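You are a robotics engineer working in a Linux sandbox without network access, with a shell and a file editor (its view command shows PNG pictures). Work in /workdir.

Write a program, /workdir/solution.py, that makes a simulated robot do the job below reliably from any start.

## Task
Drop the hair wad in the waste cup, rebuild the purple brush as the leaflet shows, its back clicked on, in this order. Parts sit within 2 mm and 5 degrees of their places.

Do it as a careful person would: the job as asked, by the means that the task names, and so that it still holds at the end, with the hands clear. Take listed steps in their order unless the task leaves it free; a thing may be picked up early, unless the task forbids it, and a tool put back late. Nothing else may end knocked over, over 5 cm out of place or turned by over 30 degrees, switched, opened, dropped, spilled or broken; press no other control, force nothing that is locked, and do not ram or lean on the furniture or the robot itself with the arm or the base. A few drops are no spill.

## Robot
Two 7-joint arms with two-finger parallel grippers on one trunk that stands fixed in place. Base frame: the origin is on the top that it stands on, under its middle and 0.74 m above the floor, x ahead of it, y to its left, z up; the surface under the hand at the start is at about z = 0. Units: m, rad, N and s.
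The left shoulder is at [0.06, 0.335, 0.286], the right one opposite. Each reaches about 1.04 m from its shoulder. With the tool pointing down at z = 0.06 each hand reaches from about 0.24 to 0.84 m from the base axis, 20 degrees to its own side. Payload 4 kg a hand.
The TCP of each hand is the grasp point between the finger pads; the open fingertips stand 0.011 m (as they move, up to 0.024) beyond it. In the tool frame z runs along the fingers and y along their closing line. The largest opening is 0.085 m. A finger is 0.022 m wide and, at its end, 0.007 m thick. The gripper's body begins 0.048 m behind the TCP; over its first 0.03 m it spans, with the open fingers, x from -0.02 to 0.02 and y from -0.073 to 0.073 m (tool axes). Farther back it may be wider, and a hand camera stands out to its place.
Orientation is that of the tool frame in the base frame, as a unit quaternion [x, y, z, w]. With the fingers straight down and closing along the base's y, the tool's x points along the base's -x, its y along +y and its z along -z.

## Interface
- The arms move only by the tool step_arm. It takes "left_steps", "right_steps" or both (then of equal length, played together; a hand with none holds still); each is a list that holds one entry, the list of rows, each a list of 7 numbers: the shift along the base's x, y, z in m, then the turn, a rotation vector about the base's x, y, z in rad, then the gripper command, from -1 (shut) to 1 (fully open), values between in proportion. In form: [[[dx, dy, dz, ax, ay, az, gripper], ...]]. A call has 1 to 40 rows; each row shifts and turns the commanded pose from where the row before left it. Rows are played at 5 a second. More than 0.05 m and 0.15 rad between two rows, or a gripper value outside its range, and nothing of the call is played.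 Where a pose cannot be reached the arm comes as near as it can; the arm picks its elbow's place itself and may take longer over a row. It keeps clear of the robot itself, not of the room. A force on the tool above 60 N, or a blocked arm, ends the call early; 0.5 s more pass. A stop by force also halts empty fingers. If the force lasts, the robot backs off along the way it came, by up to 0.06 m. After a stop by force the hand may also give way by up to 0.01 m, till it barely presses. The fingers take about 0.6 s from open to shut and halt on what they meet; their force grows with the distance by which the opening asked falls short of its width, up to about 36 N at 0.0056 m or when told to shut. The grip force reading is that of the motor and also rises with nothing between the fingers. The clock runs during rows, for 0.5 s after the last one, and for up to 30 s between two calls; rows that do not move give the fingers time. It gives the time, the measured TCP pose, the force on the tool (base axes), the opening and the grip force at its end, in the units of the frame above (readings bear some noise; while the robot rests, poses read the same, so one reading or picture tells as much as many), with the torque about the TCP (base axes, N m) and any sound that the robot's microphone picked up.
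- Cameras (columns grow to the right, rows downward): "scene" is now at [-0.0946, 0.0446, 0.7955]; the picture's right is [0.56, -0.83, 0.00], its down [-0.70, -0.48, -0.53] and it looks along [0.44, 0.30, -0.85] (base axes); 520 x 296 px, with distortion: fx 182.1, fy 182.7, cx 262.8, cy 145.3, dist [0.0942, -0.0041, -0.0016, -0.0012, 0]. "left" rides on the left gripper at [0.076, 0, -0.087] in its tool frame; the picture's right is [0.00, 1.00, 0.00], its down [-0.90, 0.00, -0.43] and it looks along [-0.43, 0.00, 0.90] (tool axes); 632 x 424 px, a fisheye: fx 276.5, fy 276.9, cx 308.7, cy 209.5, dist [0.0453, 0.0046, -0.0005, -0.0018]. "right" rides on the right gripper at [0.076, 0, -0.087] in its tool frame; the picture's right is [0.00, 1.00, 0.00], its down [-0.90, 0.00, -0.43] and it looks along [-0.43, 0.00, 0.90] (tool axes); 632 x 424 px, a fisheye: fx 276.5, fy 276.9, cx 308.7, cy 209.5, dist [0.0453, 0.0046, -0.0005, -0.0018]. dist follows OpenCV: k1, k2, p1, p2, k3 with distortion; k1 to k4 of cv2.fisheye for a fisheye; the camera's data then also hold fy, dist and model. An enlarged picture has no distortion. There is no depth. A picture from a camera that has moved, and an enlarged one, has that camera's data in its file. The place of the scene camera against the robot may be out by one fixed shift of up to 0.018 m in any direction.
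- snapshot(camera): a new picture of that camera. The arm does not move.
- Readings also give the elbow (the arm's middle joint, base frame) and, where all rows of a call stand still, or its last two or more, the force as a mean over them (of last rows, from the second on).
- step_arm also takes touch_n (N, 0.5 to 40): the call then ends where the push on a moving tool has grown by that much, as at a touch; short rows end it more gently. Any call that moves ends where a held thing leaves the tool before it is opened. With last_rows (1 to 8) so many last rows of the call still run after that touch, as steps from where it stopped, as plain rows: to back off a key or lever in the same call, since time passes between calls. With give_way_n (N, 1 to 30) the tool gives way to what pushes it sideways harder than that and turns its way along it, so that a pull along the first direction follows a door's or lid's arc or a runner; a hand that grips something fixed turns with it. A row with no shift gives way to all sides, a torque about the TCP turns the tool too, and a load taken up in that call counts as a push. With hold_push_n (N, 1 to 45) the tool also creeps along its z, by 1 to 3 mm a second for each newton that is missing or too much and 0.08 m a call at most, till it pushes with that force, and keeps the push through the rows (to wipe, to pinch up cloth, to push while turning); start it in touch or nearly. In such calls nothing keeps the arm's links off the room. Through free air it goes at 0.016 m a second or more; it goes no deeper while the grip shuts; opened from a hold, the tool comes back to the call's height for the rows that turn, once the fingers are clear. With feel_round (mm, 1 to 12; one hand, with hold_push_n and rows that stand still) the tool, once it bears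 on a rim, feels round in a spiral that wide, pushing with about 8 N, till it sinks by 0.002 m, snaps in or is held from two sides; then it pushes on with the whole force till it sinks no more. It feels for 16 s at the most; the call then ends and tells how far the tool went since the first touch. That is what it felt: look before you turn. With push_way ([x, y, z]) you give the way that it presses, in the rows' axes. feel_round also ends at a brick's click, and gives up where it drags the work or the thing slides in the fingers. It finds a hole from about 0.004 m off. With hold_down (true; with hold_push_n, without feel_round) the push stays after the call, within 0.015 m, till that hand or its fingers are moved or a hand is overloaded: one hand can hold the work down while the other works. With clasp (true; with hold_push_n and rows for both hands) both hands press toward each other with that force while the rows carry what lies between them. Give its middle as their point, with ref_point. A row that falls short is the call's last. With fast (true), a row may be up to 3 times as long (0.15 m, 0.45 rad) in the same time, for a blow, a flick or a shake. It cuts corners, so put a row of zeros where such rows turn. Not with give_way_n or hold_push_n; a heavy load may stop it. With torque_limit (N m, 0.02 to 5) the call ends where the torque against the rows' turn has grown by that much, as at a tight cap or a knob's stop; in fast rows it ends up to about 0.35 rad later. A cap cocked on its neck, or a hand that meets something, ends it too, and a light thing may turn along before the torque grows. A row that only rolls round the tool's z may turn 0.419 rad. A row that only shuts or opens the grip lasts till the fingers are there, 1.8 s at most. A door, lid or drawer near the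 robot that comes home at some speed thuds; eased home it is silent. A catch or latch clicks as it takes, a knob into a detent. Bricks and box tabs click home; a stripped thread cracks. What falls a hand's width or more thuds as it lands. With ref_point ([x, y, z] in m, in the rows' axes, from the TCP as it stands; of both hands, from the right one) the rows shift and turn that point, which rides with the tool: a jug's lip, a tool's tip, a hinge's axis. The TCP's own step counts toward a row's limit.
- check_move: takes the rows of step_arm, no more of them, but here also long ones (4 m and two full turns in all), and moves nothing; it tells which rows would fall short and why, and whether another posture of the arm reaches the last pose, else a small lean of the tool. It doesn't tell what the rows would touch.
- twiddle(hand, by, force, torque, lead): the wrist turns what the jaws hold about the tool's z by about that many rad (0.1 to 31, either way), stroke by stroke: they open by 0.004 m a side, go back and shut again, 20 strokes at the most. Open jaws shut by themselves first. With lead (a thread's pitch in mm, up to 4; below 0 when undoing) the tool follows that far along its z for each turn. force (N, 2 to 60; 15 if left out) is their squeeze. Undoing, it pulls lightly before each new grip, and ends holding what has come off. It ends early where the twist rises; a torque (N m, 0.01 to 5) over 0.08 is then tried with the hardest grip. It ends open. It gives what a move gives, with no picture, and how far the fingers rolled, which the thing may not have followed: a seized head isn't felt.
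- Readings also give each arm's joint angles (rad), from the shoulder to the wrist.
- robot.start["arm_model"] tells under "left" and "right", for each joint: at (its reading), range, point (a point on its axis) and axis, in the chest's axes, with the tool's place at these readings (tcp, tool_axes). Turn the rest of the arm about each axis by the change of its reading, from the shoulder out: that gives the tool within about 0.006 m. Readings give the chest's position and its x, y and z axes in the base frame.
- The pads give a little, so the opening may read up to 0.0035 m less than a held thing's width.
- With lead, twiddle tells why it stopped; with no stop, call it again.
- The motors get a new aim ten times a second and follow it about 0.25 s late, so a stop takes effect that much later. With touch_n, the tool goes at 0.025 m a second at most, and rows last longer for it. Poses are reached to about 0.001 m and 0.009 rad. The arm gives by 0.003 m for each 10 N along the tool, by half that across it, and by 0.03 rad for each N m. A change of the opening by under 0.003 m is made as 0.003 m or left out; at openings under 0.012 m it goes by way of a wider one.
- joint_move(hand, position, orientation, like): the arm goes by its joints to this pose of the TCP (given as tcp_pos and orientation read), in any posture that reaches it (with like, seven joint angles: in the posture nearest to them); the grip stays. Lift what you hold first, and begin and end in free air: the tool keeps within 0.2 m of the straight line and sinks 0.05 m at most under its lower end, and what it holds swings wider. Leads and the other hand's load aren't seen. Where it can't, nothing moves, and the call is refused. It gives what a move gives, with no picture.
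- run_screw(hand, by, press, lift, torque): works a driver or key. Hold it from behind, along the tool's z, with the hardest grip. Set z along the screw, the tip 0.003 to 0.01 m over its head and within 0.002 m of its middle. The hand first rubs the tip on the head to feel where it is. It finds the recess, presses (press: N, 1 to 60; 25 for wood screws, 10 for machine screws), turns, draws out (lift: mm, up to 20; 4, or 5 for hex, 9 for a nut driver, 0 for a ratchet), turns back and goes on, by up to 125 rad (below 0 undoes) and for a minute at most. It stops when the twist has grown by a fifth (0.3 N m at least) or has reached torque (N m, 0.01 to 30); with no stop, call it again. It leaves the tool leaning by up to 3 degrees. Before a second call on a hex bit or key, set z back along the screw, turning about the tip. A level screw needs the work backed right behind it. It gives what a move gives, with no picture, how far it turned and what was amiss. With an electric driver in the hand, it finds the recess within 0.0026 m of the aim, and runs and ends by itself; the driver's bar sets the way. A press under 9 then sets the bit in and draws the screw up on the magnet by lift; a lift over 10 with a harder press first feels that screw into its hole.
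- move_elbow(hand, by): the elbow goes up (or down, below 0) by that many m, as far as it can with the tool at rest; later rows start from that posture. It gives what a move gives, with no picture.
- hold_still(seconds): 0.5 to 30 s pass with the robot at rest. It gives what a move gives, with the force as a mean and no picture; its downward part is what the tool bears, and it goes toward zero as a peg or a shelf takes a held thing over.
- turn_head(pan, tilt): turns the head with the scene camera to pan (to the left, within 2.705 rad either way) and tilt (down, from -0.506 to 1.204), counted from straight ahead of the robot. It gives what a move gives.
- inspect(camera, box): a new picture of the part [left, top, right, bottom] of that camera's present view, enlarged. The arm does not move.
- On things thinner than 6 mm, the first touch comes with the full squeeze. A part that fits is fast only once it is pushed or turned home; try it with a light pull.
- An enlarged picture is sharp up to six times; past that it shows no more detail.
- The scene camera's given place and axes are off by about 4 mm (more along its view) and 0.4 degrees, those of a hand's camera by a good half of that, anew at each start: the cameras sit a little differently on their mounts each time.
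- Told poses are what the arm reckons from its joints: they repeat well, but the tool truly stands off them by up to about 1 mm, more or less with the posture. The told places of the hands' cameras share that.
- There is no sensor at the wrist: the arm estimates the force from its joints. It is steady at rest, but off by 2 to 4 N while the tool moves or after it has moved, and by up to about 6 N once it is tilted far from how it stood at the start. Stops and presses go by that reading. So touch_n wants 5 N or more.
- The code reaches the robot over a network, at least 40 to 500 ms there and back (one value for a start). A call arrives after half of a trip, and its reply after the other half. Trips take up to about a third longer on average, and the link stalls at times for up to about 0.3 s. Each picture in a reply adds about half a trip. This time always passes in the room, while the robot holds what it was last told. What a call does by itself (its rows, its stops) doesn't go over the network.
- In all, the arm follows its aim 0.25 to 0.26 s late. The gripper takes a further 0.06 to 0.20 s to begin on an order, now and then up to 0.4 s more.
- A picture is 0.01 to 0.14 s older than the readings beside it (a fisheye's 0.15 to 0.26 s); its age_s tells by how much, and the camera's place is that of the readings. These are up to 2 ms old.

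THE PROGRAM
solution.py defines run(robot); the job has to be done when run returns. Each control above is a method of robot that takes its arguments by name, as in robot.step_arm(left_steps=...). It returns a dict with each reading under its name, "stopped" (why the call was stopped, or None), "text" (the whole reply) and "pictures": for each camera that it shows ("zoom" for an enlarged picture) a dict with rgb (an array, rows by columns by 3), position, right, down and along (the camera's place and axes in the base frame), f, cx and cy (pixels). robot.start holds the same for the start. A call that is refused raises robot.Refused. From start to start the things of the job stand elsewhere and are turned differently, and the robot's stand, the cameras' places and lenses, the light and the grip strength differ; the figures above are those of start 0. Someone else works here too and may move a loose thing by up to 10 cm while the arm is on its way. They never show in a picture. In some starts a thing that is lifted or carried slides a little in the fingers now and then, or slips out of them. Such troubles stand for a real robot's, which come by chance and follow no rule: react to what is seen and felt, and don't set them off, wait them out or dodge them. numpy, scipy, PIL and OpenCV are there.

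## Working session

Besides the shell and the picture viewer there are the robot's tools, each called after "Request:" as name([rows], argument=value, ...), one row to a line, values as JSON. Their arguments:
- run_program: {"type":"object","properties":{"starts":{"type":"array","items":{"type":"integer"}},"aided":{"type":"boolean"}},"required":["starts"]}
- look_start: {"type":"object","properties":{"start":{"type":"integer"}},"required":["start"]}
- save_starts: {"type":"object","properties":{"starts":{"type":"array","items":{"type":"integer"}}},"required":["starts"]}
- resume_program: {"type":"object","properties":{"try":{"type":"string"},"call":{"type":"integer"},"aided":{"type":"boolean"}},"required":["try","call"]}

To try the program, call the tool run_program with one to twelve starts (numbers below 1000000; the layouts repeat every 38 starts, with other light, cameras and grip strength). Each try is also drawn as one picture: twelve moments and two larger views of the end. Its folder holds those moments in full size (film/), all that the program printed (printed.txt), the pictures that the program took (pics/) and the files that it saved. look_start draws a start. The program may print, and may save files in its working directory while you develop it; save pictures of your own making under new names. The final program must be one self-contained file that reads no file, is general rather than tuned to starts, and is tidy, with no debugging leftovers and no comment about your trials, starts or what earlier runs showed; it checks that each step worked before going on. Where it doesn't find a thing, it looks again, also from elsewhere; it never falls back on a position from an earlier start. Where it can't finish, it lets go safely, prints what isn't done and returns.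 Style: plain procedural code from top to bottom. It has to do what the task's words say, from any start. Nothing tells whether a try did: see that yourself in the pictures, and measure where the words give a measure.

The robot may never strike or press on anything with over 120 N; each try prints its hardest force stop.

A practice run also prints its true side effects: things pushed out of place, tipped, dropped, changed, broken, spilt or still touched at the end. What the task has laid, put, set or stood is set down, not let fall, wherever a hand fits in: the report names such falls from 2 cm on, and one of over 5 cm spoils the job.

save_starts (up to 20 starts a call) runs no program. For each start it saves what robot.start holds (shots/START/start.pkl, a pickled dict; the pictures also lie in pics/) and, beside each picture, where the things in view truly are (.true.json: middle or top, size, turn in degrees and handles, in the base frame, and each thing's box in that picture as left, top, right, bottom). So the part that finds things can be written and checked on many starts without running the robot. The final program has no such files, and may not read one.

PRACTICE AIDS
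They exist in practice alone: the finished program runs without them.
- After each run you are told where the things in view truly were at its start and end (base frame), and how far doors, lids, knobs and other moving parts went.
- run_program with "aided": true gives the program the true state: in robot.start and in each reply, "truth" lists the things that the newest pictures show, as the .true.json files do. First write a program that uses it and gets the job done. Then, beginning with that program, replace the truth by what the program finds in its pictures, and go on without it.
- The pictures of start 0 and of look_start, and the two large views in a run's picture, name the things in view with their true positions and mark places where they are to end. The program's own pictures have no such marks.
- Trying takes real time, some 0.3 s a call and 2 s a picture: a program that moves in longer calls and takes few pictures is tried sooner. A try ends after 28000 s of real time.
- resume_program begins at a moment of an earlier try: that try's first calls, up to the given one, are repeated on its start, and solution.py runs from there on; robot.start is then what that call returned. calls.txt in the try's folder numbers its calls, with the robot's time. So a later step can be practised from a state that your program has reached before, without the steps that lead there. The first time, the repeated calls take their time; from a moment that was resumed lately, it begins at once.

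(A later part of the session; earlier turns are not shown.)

View /workdir/view/a.png

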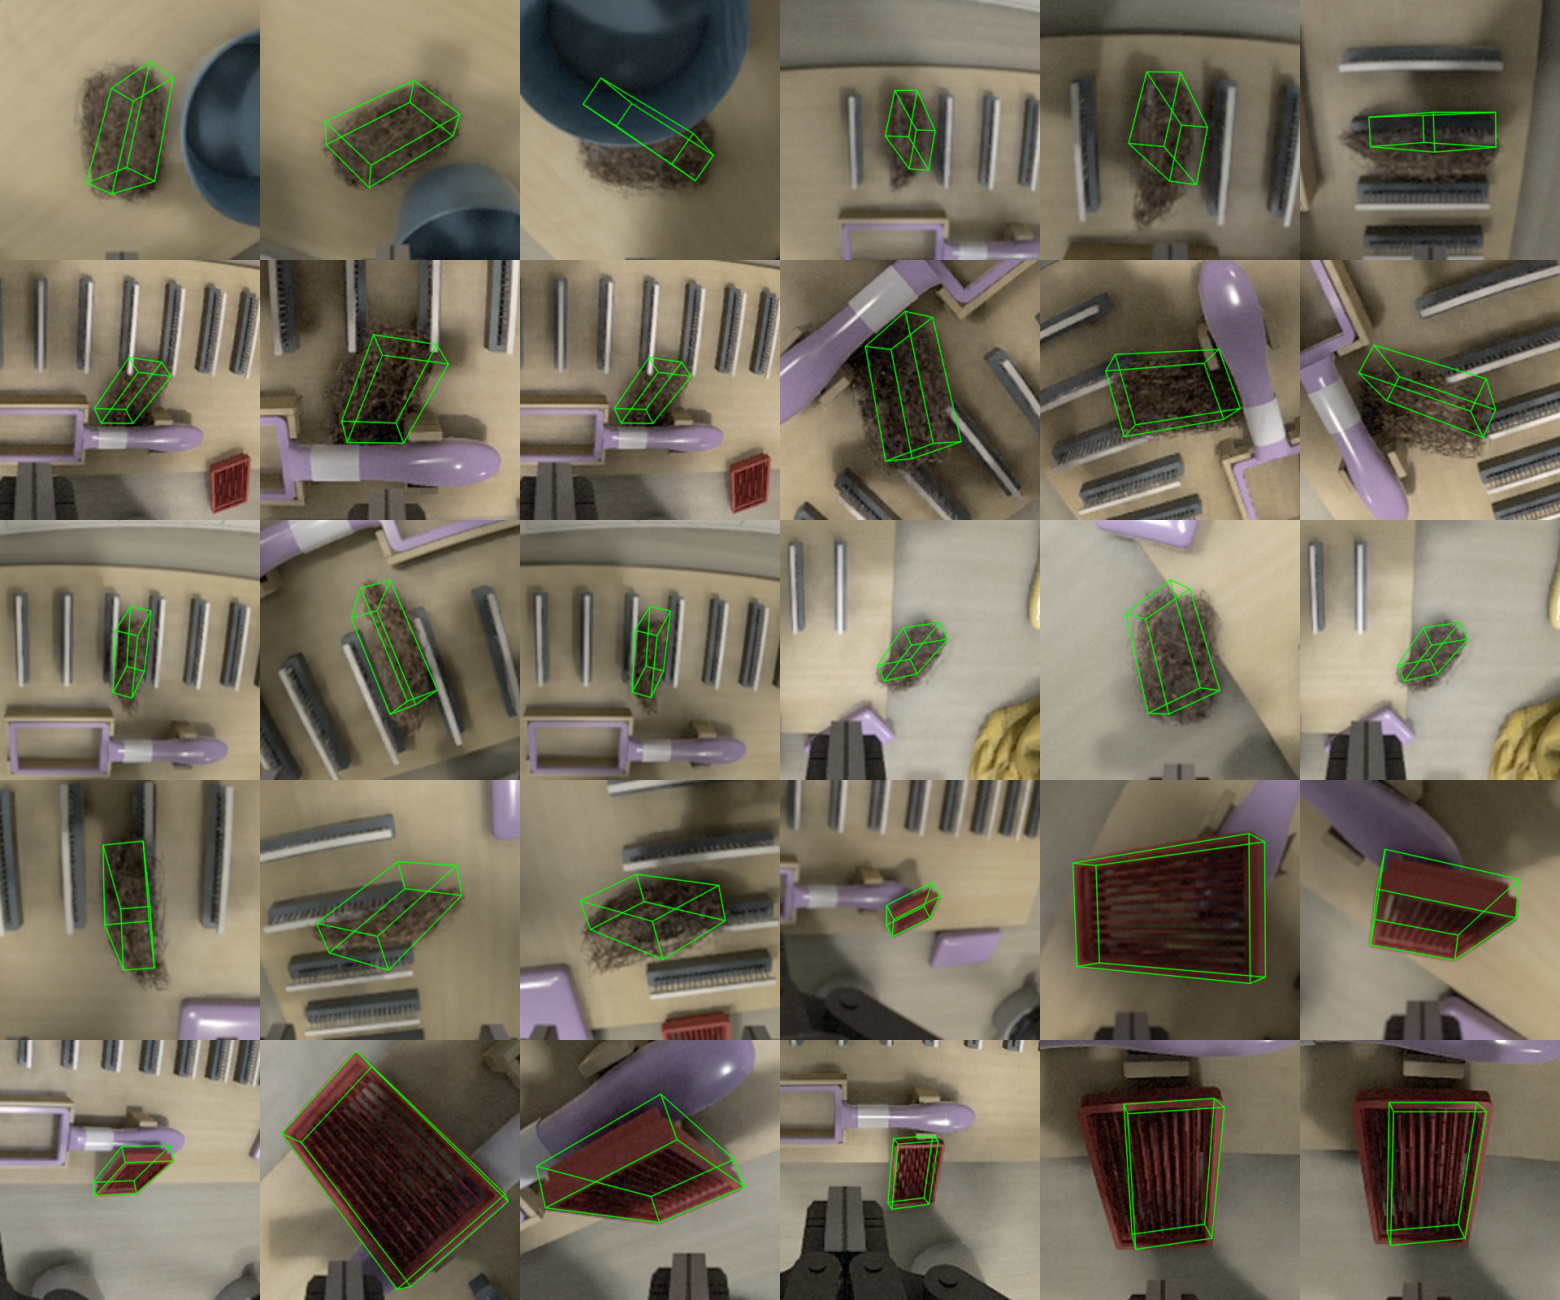

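```bash
cd /workdir; ls; ls src tools; wc -l src/*.py
```

```text
__pycache__
pics
runs
shots
solution.py
src
src_ctx2
src_ctx3
src_ctx4
src_ctx5
start0
tools
view
src:
a_base.py
b2_comb.py
b_see.py
c_plan.py
d_wad.py
dev.py
e_parts.py
f_rows.py
g_main.py
x1.py
x2.py
x3.py
x4.py
x5.py
x6.py
x7.py
x8.py
x9.py
x_survey.py
xa.py
xb.py
xdrop.py
xlib.py
xmain.py

tools:
build.sh
cal1.py
cal2.py
cat.py
col.py
e1.py
e2.py
e3.py
e4.py
e5.py
e6.py
e7.py
ed.py
explib.py
kin.py
ld.py
mock.py
mont.py
motion.py
names.py
rect.py
t1.py
t10.py
t11.py
t12.py
t13.py
t14.py
t15.py
t2.py
t3.py
t4.py
t5.py
t6.py
t7.py
t8.py
t9.py
toy.py
vis.py
wb.py
  236 src/a_base.py
   78 src/b2_comb.py
  290 src/b_see.py
  333 src/c_plan.py
  104 src/d_wad.py
   76 src/dev.py
  164 src/e_parts.py
  153 src/f_rows.py
   49 src/g_main.py
   18 src/x1.py
   19 src/x2.py
   21 src/x3.py
   24 src/x4.py
   15 src/x5.py
    6 src/x6.py
    7 src/x7.py
   33 src/x8.py
   21 src/x9.py
   11 src/x_survey.py
    7 src/xa.py
   16 src/xb.py
   24 src/xdrop.py
    5 src/xlib.py
   26 src/xmain.py
 1736 total
```

```bash
cd /workdir; cat src/a_base.py src/b_see.py
```

```text
"""Drop the hair wad in the waste cup, then rebuild the purple brush: cushion, ten pin rows, back.

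A pose is a pair (position, rotation matrix) in the base frame. A thing's own x runs along its
length and its z is up. Lengths are in m; angles are in degrees where they are written as numbers.
"""
from collections import namedtuple
from itertools import product

import cv2
import numpy as np
from scipy.ndimage import gaussian_filter, gaussian_filter1d, map_coordinates
from scipy.optimize import least_squares
from scipy.spatial.transform import Rotation

UP = np.array([0.0, 0.0, 1.0])
DOWN = np.diag([-1.0, 1.0, -1.0])
SHOULDER = {"left": np.array([0.06, 0.33, 0.286]), "right": np.array([0.06, -0.33, 0.286])}
WRIST = 0.3095                                  # from the wrist's centre to the TCP
NEAREST, FARTHEST = 0.252, 0.72                 # the wrist's reach from its shoulder
CAMERA = np.array([0.076, 0.0, -0.087])         # a hand camera's place in the tool frame

BOARD_TOP = 0.012
HALF = {"cushion": (0.0455, 0.026, 0.008), "back": (0.049, 0.029, 0.007), "row": (0.041, 0.002, 0.0155),
        "brush": (0.112, 0.022, 0.017), "wad": (0.041, 0.024, 0.011), "cup": (0.052, 0.052, 0.055)}
# Per thing: how high over its support it is looked for, and the least score that counts as seen.
LOOKS = {"frame": (0.028, 0.5), "cushion": (0.011, 0.4), "back": (0.008, 0.55),
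         "brush": (0.014, 0.42), "wad": (0.012, 0.4), "cup": (0.055, 0.4)}
NECK, WAD_ON_BRUSH = np.array([-0.012, 0.0, 0.0]), np.array([0.073, 0.0, 0.025])    # in the brush's frame
BRUSH = [([0.06, 0.0, 0.0], (0.052, 0.024, 0.017)), ([-0.052, 0.0, -0.006], (0.06, 0.015, 0.008))]    # head and handle
GRIPS = {"cushion": (0.04, 0.056), "back": (0.05, 0.062), "row": (0.002, 0.0055), "brush": (0.009, 0.031),
         "wad": (0.012, 0.058)}                 # the widths that show a thing to be held
LEAN = 12                                       # the left hand's lean over the frame, to keep its wrist in reach
REST = {"left": np.array([0.34, 0.6, 0.25]), "right": np.array([0.32, -0.36, 0.25])}

# A way to grip a thing: what speaks against it, the hand, its pose and opening on the way down, the
# widths that show a hold, by how much the fingertips may be stopped short by what lies below, and
# the thing's middle in the tool frame.
Grasp = namedtuple("Grasp", "cost hand tool opening widths slack load", defaults=[0.0, np.zeros(3)])

SEEN = {}                                       # each thing's pose as last seen
STOCK = set(range(10))                          # the holders whose rows have not been touched
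NOW = {}                                        # the newest readings
SOUNDS = []                                     # what the microphone has picked up
HELD = {}                                       # for a hand that holds something, its grasp
MISSED = []                                     # the tool poses of grasps that failed
TRAIL = np.zeros(3)                             # where a held thing last was
OPENING = {"left": 0.085, "right": 0.085}       # the openings last asked for
MOUNT = np.zeros(6)                             # the left camera's shift and turn on its mount


class Setback(Exception):
    """A step went wrong, and may be tried again."""


# ---------------------------------------------------------------- poses

def turn(vector):
    return Rotation.from_rotvec(vector).as_matrix()


def turn_between(a, b):
    return Rotation.from_matrix(b @ a.T).as_rotvec()


def yawed(degrees):
    return turn(UP * np.radians(degrees))


def yaw_of(R):
    return np.degrees(np.arctan2(R[1, 0], R[0, 0]))


def tilt_of(R):
    return np.degrees(np.arccos(np.clip(R[2, 2], -1, 1)))


def leaning(degrees):
    """The tool over a thing, closing across it, with the camera and the wrist toward its +x."""
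    return yawed(180) @ turn([0, -np.radians(degrees), 0]) @ DOWN


def at(pose, points):
    """Points of a pose's own frame in the base frame."""
    return np.asarray(points, float) @ pose[1].T + pose[0]


def within(pose, points):
    """Points of the base frame in a pose's own frame."""
    return (np.asarray(points, float) - pose[0]) @ pose[1]


def shifted(pose, by):
    return pose[0] + by, pose[1]


def nudged(pose, change):
    """A pose shifted and turned in its own axes by six numbers."""
    return at(pose, change[:3]), pose[1] @ turn(change[3:])


def reversed_(pose):
    return pose[0], pose[1] @ yawed(180)


def backed(tool, distance):
    """A tool pose drawn back along the fingers."""
    return at(tool, [0, 0, -distance]), tool[1]


def relative(tool, pose):
    return within(tool, pose[0]), tool[1].T @ pose[1]


def attached(tool, held):
    """The pose of a thing that has a pose in the frame of a tool."""
    return at(tool, held[0]), tool[1] @ held[1]


def carrying(held, pose):
    """The tool's pose that brings a thing, held at a pose in the tool frame, to a pose."""
    R = pose[1] @ held[1].T
    return pose[0] - R @ held[0], R


def unit(vector):
    return vector / np.linalg.norm(vector)


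# ---------------------------------------------------------------- arms

def tcp(hand):
    return np.array(NOW[hand + "_tcp_pos"], float), Rotation.from_quat(NOW[hand + "_orientation"]).as_matrix()


def wrist(hand, pose):
    return at(pose, [0, 0, -WRIST]) - SHOULDER[hand]


def reach(hand, pose):
    return np.linalg.norm(wrist(hand, pose))


def bearing(hand, pose):
    return np.arctan2(*wrist(hand, pose)[1::-1])


def roll_and_lean(hand, pose):
    """The tool's turn about the vertical, wound as the last joint's range allows, and its lean."""
    axis = np.cross(-UP, pose[1][:, 2])
    sine = np.linalg.norm(axis)
    lean = axis * np.arctan2(sine, -pose[1][2, 2]) / max(sine, 1e-9)
    roll = np.radians(yaw_of(turn(-lean) @ pose[1] @ DOWN)) - bearing(hand, pose)
    return roll % (2 * np.pi) - 2 * np.pi + bearing(hand, pose), lean


def reachable(hand, pose):
    unwound = np.degrees(bearing(hand, pose) - roll_and_lean(hand, pose)[0])
    return NEAREST < reach(hand, pose) < FARTHEST and 15 < unwound < 345


def rows_along(poses):
    return [np.r_[b[0] - a[0], turn_between(a[1], b[1])] for a, b in zip(poses, poses[1:])]


def poses_between(hand, start, end, step):
    """Poses a row apart along a straight line, bowed out where the wrist would come too near its shoulder."""
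    (roll0, lean0), (roll1, lean1) = roll_and_lean(hand, start), roll_and_lean(hand, end)
    nearest = min(NEAREST + 0.004, reach(hand, start), reach(hand, end))
    swing = abs(roll1 - roll0) + np.linalg.norm(lean1 - lean0)
    count = int(max(np.linalg.norm(end[0] - start[0]) / step, swing / 0.14)) + 1
    while True:
        poses = []
        for t in np.arange(1, count) / count:
            R = turn(lean0 + t * (lean1 - lean0)) @ turn(UP * (roll0 + t * (roll1 - roll0))) @ DOWN
            pose = start[0] + t * (end[0] - start[0]), R
            while reach(hand, pose) < nearest - 0.001:
                pose = shifted(pose, 0.002 * unit(wrist(hand, pose) * [1, 1, 0]))
            poses.append(pose)
        if np.all(np.linalg.norm(np.reshape(rows_along([start, *poses, end]), (-1, 2, 3)), axis=2) < [0.049, 0.148]):
            return poses + [end]
        count += 1


def path(hand, stops, step):
    poses = [tcp(hand)]
    for stop in stops:
        if stop is stops[-1] or np.abs(rows_along([poses[-1], stop])).max() > 0.002:
            poses += poses_between(hand, poses[-1], stop, step)
    return poses


def steps(hand, rows):
    command = float(np.clip(2 * OPENING[hand] / 0.085 - 1, -1, 1))
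    return {hand + "_steps": [[[float(v) for v in row] + [command] for row in rows]]}


def play(robot, hand, rows, **options):
    """Play rows; tell whether all of them ran."""
    for first in range(0, len(rows), 40):
        reply = robot.step_arm(**steps(hand, rows[first:first + 40]), **options)
        NOW.update(reply)
        SOUNDS.append(str(reply.get("heard")))
        if hand in HELD:
            TRAIL[:] = tcp(hand)[0]
        if NOW["stopped"]:
            return False
    return True


def heard(*words):
    return any(word in sound for word in words for sound in SOUNDS)


def go(robot, hand, *stops, step=0.04, **options):
    return play(robot, hand, rows_along(path(hand, stops, step)), **options)


def grip(robot, hand, opening):
    OPENING[hand] = opening
    play(robot, hand, [np.zeros(6)])
    return NOW[hand + "_gripper_width"]


def unfold(robot, hand, pose):
    """Come down from the wall shelf, then go to a pose in the plain, elbow-up posture."""
    down = (pose[0] - tcp(hand)[0]) * [1, 0, 1]
    play(robot, hand, [np.r_[down / 8, 0, 0, 0]] * 8)
    side = -1 if hand == "left" else 1
    spin = np.pi - bearing(hand, pose) + roll_and_lean(hand, pose)[0]
    posture = [side * bearing(hand, pose), 0.2, 0.0, 1.7, 0.0, 1.25, side * spin]
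    NOW.update(robot.joint_move(hand=hand, position=pose[0].tolist(), like=[float(q) for q in posture],
                                orientation=Rotation.from_matrix(pose[1]).as_quat().tolist()))
    if NOW["stopped"]:
        raise Setback(NOW["stopped"])


# ---------------------------------------------------------------- pictures

def camera_pose(picture):
    axes = np.c_[picture["right"], picture["down"], picture["along"]]
    return nudged((np.array(picture["position"]), axes), picture.get("mount", MOUNT))


def project(picture, points):
    x, y, z = np.moveaxis(within(camera_pose(picture), points), -1, 0)
    if picture.get("model") != "fisheye":
        return np.stack([picture["cx"] + picture["f"] * x / z, picture["cy"] + picture["f"] * y / z], -1)
    radius = np.hypot(x, y) + 1e-12
    angle = np.arctan2(radius, z)
    scale = angle * np.polyval(np.r_[picture["dist"][::-1], 1], angle ** 2) / radius
    return np.stack([picture["cx"] + picture["f"] * x * scale, picture["cy"] + picture["fy"] * y * scale], -1)


def colours(picture, pixels):
    """The colours at a two-dimensional array of pixel places."""
    return cv2.remap(picture["rgb"].astype(np.float32), pixels.astype(np.float32), None, cv2.INTER_LINEAR,
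                     borderMode=cv2.BORDER_REPLICATE)


def in_view(picture, pixels):
    height, width = picture["rgb"].shape[:2]
    u, v = pixels[..., 0], pixels[..., 1]
    inside = (u > 2) & (v > 2) & (u < width - 3) & (v < height - 3)
    if picture.get("model") == "fisheye":
        inside &= np.hypot(u - picture["cx"], v - picture["cy"]) < 1.13 * picture["f"]
    return inside


def look(robot):
    play(robot, "left", [np.zeros(6)])
    return dict(robot.snapshot(camera="left")["pictures"]["left"])


def look_closely(robot, points):
    """An enlarged picture round these points."""
    play(robot, "left", [np.zeros(6)])
    first = robot.start["pictures"]["left"]
    then = np.array(robot.start["left_tcp_pos"]), Rotation.from_quat(robot.start["left_orientation"]).as_matrix()
    pixels = project(first, at(then, within(tcp("left"), points)))
    size = np.array(first["rgb"].shape[1::-1])
    half = np.clip(np.ptp(pixels, axis=0).max() / 2 + 14, 53, size[1] / 2 - 1)
    middle = np.clip((pixels.min(0) + pixels.max(0)) / 2, half, size - half)
    box = [int(v) for v in np.r_[middle - half, middle + half]]
    return dict(robot.inspect(camera="left", box=box)["pictures"]["zoom"])


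# ---------------------------------------------------------------- finding things

def ramp(value, low, high):
    return np.clip((value - low) / (high - low), 0, 1).astype(np.float32)


def tint_map(picture, tint):
    """How much each pixel of a whole picture has a tint, from 0 to 1."""
    maps = picture.setdefault("maps", {})
    if not maps:
        red, green, blue = np.moveaxis(np.log(cv2.GaussianBlur(picture["rgb"].astype(np.float32), (0, 0), 0.7) + 4), -1, 0)
        red, blue = red - green, blue - green
        light = green - cv2.medianBlur((40 * green).astype(np.uint8), 151) / 40
        grain = cv2.blur(np.abs(green - cv2.medianBlur(green, 5)), (7, 7))
        maps["red"] = ramp(red, 0.25, 0.45)
        maps["purple"] = ramp(np.minimum(red + blue, blue), -0.07, 0.13)
        maps["blue"] = ramp(blue - red, 0.1, 0.3)
        maps["yellow"] = ramp(blue, -0.2, -0.55) * ramp(blue, -0.85, -0.7) * ramp(light, -0.5, -0.1)
        maps["white"] = ramp(blue, -0.35, -0.05) * ramp(blue, 0.25, 0.15) * ramp(light, -0.5, 0.1)
        maps["hair"] = (ramp(light, -0.3, -0.7) * ramp(grain, 0.012, 0.03) * ramp(red - blue, 0.15, 0.3)
                        * ramp(red - blue, 1.0, 0.8))
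        maps["litter"] = np.maximum.reduce([maps["red"], ramp(blue, 0.05, 0.15), ramp(blue, -0.5, -0.6), maps["hair"]])
    return maps[tint]


def slab(x, y, half_length, half_width, middle=0.0):
    return (np.abs(x - middle) <= half_length) & (np.abs(y) <= half_width)


def pattern(name, x, y):
    """Where a thing shows which tint, seen from above: (tint, area with it, area without it)."""
    if name == "brush":
        shaft = slab(x, y, 0.04, 0.011, -0.07) | slab(x, y, 0.007, 0.011, 0.012)
        band = slab(x, y, 0.015, 0.009, -0.012)
        return [("yellow", shaft, slab(x, y, 0.07, 0.022, -0.05)), ("white", band, slab(x, y, 0.04, 0.018, -0.02))]
    if name == "cup":
        return [("blue", np.hypot(x, y) < 0.052, np.hypot(x, y) < 0.066)]
    if name == "frame":
        rim = slab(x, y, 0.049, 0.029) & ~slab(x, y, 0.043, 0.023)
        return [("purple", rim, slab(x, y, 0.056, 0.036)),
                ("purple", slab(x, y, 0.035, 0.011, -0.14), slab(x, y, 0.035, 0.025, -0.14))]
    tint, (length, width) = {"cushion": ("red", (0.0455, 0.026)), "back": ("purple", (0.049, 0.029)),
                             "wad": ("hair", (0.041, 0.024))}[name]
    return [(tint, slab(x, y, length, width), slab(x, y, length + 0.01, width + 0.01))]


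def match(picture, name, centre, span, yaws, step):
    """The best level pose for a thing's pattern within a span round a centre, and its score."""
    size = int({"brush": 0.125, "frame": 0.18}.get(name, 0.07) / step)
    count = int(span / step) + size
    x, y = np.mgrid[-count:count + 1, -count:count + 1] * step
    pixels = project(picture, centre + np.stack([x, y, 0 * x], -1)).astype(np.float32)
    seen = in_view(picture, pixels)
    near = slice(count - size, count + size + 1)
    views = {tint: seen * cv2.remap(tint_map(picture, tint), pixels, None, cv2.INTER_LINEAR)
             for tint, _, _ in pattern(name, 0.0, 0.0)}
    best = -1.0, None
    for yaw in yaws:
        cos, sin = np.cos(np.radians(yaw)), np.sin(np.radians(yaw))
        parts = pattern(name, (cos * x + sin * y)[near, near], (cos * y - sin * x)[near, near])
        scores = 1.0
        for tint, inner, outer in parts:
            kernel = inner / inner.sum() - (outer & ~inner) / (outer & ~inner).sum()
            contrast = cv2.matchTemplate(views[tint], kernel.astype(np.float32), cv2.TM_CCORR)
            scores = scores * np.maximum(contrast, 0) ** (1 / len(parts))
        i, j = np.unravel_index(np.argmax(scores), scores.shape)
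        if scores[i, j] > best[0]:
            best = scores[i, j], (centre + [x[i + size, 0], y[0, j + size], 0], yawed(yaw))
    return best


def search(picture, name, near, span):
    """The level pose of a thing that lies within a span of a point, or None where it is not seen."""
    height, least = LOOKS[name]
    turns = {"cup": 1, "brush": 360, "frame": 360}.get(name, 180)
    _, (place, R) = match(picture, name, np.r_[near[:2], floor(near) + height], span, range(0, turns, 5), 0.003)
    if np.abs(place - near)[:2].max() > span - 0.004:
        return None
    ray = place - camera_pose(picture)[0]
    yaws = [0] if name == "cup" else yaw_of(R) + np.arange(-5, 5.1)
    found = []
    for rise in 0.0, 0.017, 0.034:
        centre = place + ray / ray[2] * (floor(place) + height + rise - place[2])
        score, pose = match(picture, name, centre, 0.008, yaws, 0.001)
        found.append((score - 3 * rise, pose))
        if not overlaps(name, pose):
            break
    score, pose = max(found, key=lambda option: option[0])
    return pose if score > least else None


# ---------------------------------------------------------------- measuring by edges

def outline(rings, eye, sides=(0, 1, 2, 3), hole=False):
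    """Points on the silhouette of a stack of rectangles (half length, half width, height), seen from
    an eye in their own frame, each with its edge's direction and the way out of the material."""
    rings = np.array(rings)
    edges = []
    for side in sides:
        axis, sign = side % 2, 1 if side < 2 else -1
        slope = (rings[:, axis] - sign * eye[axis]) / (eye[2] - rings[:, 2])
        ring = rings[np.argmin(slope) if hole else np.argmax(slope)]
        out, along = sign * np.eye(3)[axis], np.eye(3)[1 - axis]
        for t in np.linspace(-1, 1, 24 if axis else 14) * (rings[:, 1 - axis].min() - 0.005):
            edges.append([out * ring[axis] + along * t + UP * ring[2], along, -out if hole else out])
    return edges


def edges_of(name, eye, opening):
    """A thing's edges; the cushion is no wider than the opening of the fingers that squash it."""
    if name == "frame":
        edges = (outline([(0.049, 0.0292, 0.0)], eye, sides=(1, 3))
                 + outline([(0.0428, 0.024, 0.0), (0.0428, 0.024, -0.006)], eye, hole=True))
    elif name == "cushion":
        rings = np.array([(0.0457, 0.026, 0.008), (0.0457, 0.026, 0.0), (0.041, 0.0198, -0.008)])
        edges = outline(rings * [1, min(1.0, opening / 0.052), 1], eye)
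    else:
        edges = outline([(0.0465, 0.0268, 0.007), (0.0478, 0.028, 0.0062), (0.0485, 0.0287, 0.004),
                         (0.049, 0.0287, -0.007)], eye)
    return np.moveaxis(np.array(edges), 1, 0)


def edge_tint(name, rgb):
    red, green, blue = np.moveaxis(rgb, -1, 0)
    if name == "cushion":
        return (red - np.maximum(green, blue)) / (red + green + 20)
    return (blue - green) / (blue + green + 20)


def trace(picture, name, pose, edges, span):
    """For each edge point the pixel, within a span across the edge, where the thing's tint ends;
    with the picture's way across the edge there, and whether the edge is clear."""
    points, along, out = edges
    pixels = project(picture, at(pose, points))
    tangent = project(picture, at(pose, points + 0.001 * along)) - pixels
    tangent /= np.linalg.norm(tangent, axis=1)[:, None]
    normal = tangent[:, ::-1] * [-1, 1]
    normal *= np.sign(np.sum(normal * (project(picture, at(pose, points + 0.001 * out)) - pixels), 1))[:, None]
    pitch = max(0.5, span * picture["f"] / np.linalg.norm(pose[0] - picture["position"]) / 14)
    offsets = np.arange(-26, 27) * pitch
    line = pixels[:, None] + offsets[:, None] * normal[:, None]
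    profile = np.mean([colours(picture, line + k * tangent[:, None]) for k in (-3, -1.5, 0, 1.5, 3)], 0)
    tint = gaussian_filter1d(edge_tint(name, profile), 2, axis=1)
    drop = tint[:, 6:-18] - tint[:, 18:-6]
    index = np.argmax(drop, 1) + 12
    window = np.take_along_axis(profile, (index[:, None] + np.arange(-10, 11))[..., None], 1) ** 2.2
    outside = window[:, -3:].mean(1, keepdims=True)
    contrast = window[:, :3].mean(1, keepdims=True) - outside
    share = np.clip(np.sum((window - outside) * contrast, 2) / (np.sum(contrast ** 2, 2) + 1e-9), 0, 1)
    found = pixels + (offsets[index] + (share.sum(1) - 10.5) * pitch)[:, None] * normal
    return found, normal, (drop.max(1) > 0.05) & in_view(picture, found)


def softened(misfits, span):
    """Misfits in units of their doubt, the large ones toned down. A whole edge is good to about 0.2 mm."""
    return misfits / (1 + (6 * misfits / span) ** 2) ** 0.25 / 0.001


def fit(pictures, name, guess, doubt, spans=(0.008, 0.004, 0.002, 0.001), mount_doubt=1e-6):
    """Fit a thing's pose, and the camera's place on its mount, to the thing's edges in pictures.
    The doubts are how far the guesses may be out. Gives the pose, the mount and the share of edge that fits."""
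    start = np.r_[np.zeros(6), MOUNT]
    doubts = np.r_[doubt, np.ones(6) * mount_doubt]
    state = start
    for span in spans:
        pose, traced = nudged(guess, state[:6]), []
        for picture in pictures:
            picture = dict(picture, mount=state[6:])
            edges = edges_of(name, within(pose, camera_pose(picture)[0]), picture.get("squeezed", 0.085))
            scale = np.linalg.norm(pose[0] - picture["position"]) / picture["f"]
            traced.append((picture, edges[0], scale) + trace(picture, name, pose, edges, span))

        def misfits(values):
            moved = nudged(guess, values[:6])
            return np.concatenate([
                scale * np.sum((project(dict(seen, mount=values[6:]), at(moved, points)) - found) * normal, 1)[clear]
                for seen, points, scale, found, normal, clear in traced])

        state = least_squares(lambda values: np.r_[softened(misfits(values), span), (values - start) / doubts],
                              state, x_scale=np.minimum(doubts, 0.001)).x
    share = np.sum(np.abs(misfits(state)) < 0.0006) / sum(len(item[1]) for item in traced)
    return nudged(guess, state[:6]), state[6:], share


# ---------------------------------------------------------------- seeing pin rows

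def greyness(rgb):
    """How much colours are of the rows' neutral grey, from 0 to 1."""
    red, green, blue = np.moveaxis(rgb, -1, 0)
    return ramp((np.abs(red - green) + np.abs(blue - green)) / (green + 10), 0.45, 0.15) * ramp(green, 25, 60)


def sampled(picture, pose, x, y):
    """The colours on a grid level with the top of a row at this pose."""
    x, y = np.meshgrid(x, y, indexing="ij")
    return colours(picture, project(picture, at(pose, np.stack([x, y, 0 * x + 0.0155], -1))))


def spine_at(picture, pose):
    """The pose of a row that stands within 6 mm to either side of a pose, or None."""
    across = np.arange(-98, 99) * 0.0001
    profile = np.log(sampled(picture, pose, np.linspace(-0.036, 0.03, 23), across).min(-1) + 8).mean(0)
    left, middle, right = [np.correlate(profile, np.repeat(weights, 11) / 11 / sum(weights)) for weights in (
        [1, 1, 0, 0, 0, 0, 0], [0, 0, 1, 1, 1, 0, 0], [0, 0, 0, 0, 0, 1, 1])]
    best = np.argmax(2 * middle - left - right)
    if middle[best] - max(left[best], right[best]) < 0.22:
        return None
    return shifted(pose, pose[1][:, 1] * across[best + 38])


def bar_end(picture, point, half, way):
    """The pixel, near a point, where a grey bar of this half width ends, going up (-1) or down (1) the
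    picture; and how clear that end is. A pin, being thin, may also lean to either side."""
    along, across = np.mgrid[-130:131, -50:51] * 0.0001
    scale = picture["f"] / within(camera_pose(picture), point)[2]
    pixels = project(picture, point) + scale * np.stack([across, way * along], -1)
    x, y = along[110:-110, 22:-22], np.abs(across[110:-110, 22:-22])
    grey = greyness(colours(picture, pixels))
    before, beyond, beside = [cv2.matchTemplate(grey, (area / area.sum()).astype(np.float32), cv2.TM_CCORR) for area in (
        (y < half) & (x < 0), (y < half) & (x > 0), (np.abs(y - half - 0.0005) < 0.0003) & (x < 0))]
    scores = before - np.maximum(beyond, beside) if half < 0.001 else before * (before - beyond) * (np.arange(45) == 22)
    i, j = np.unravel_index(np.argmax(scores), scores.shape)
    return pixels[i + 20, j + 28], scores[i, j]


def fit_ends(picture, guess):
    """The pose of a row in the fingers, from its nearest pin's tip and the two ends of its spine."""
    points = np.array([[0.0375, 0.0, -0.0308], [0.041, 0.0, -0.003], [-0.041, 0.0, 0.0]])
    top = shifted(guess, 0.0155 * guess[1][:, 2])
    found, scores = zip(*[bar_end(picture, point, *bar) for point, bar in zip(
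        at(top, points), [(0.0006, -1), (0.0018, -1), (0.0012, 1)])])
    doubts = np.array([0.003, 0.0003, 0.003, 0.05, 0.06, 0.001])
    blur = 0.001 * picture["f"]
    change = least_squares(lambda change: np.r_[
        (project(picture, at(nudged(top, change), points)) - found).ravel() / blur, change / doubts],
        np.zeros(6), x_scale=doubts).x
    top = nudged(top, change)
    return shifted(top, -0.0155 * top[1][:, 2]), np.array(scores)
```

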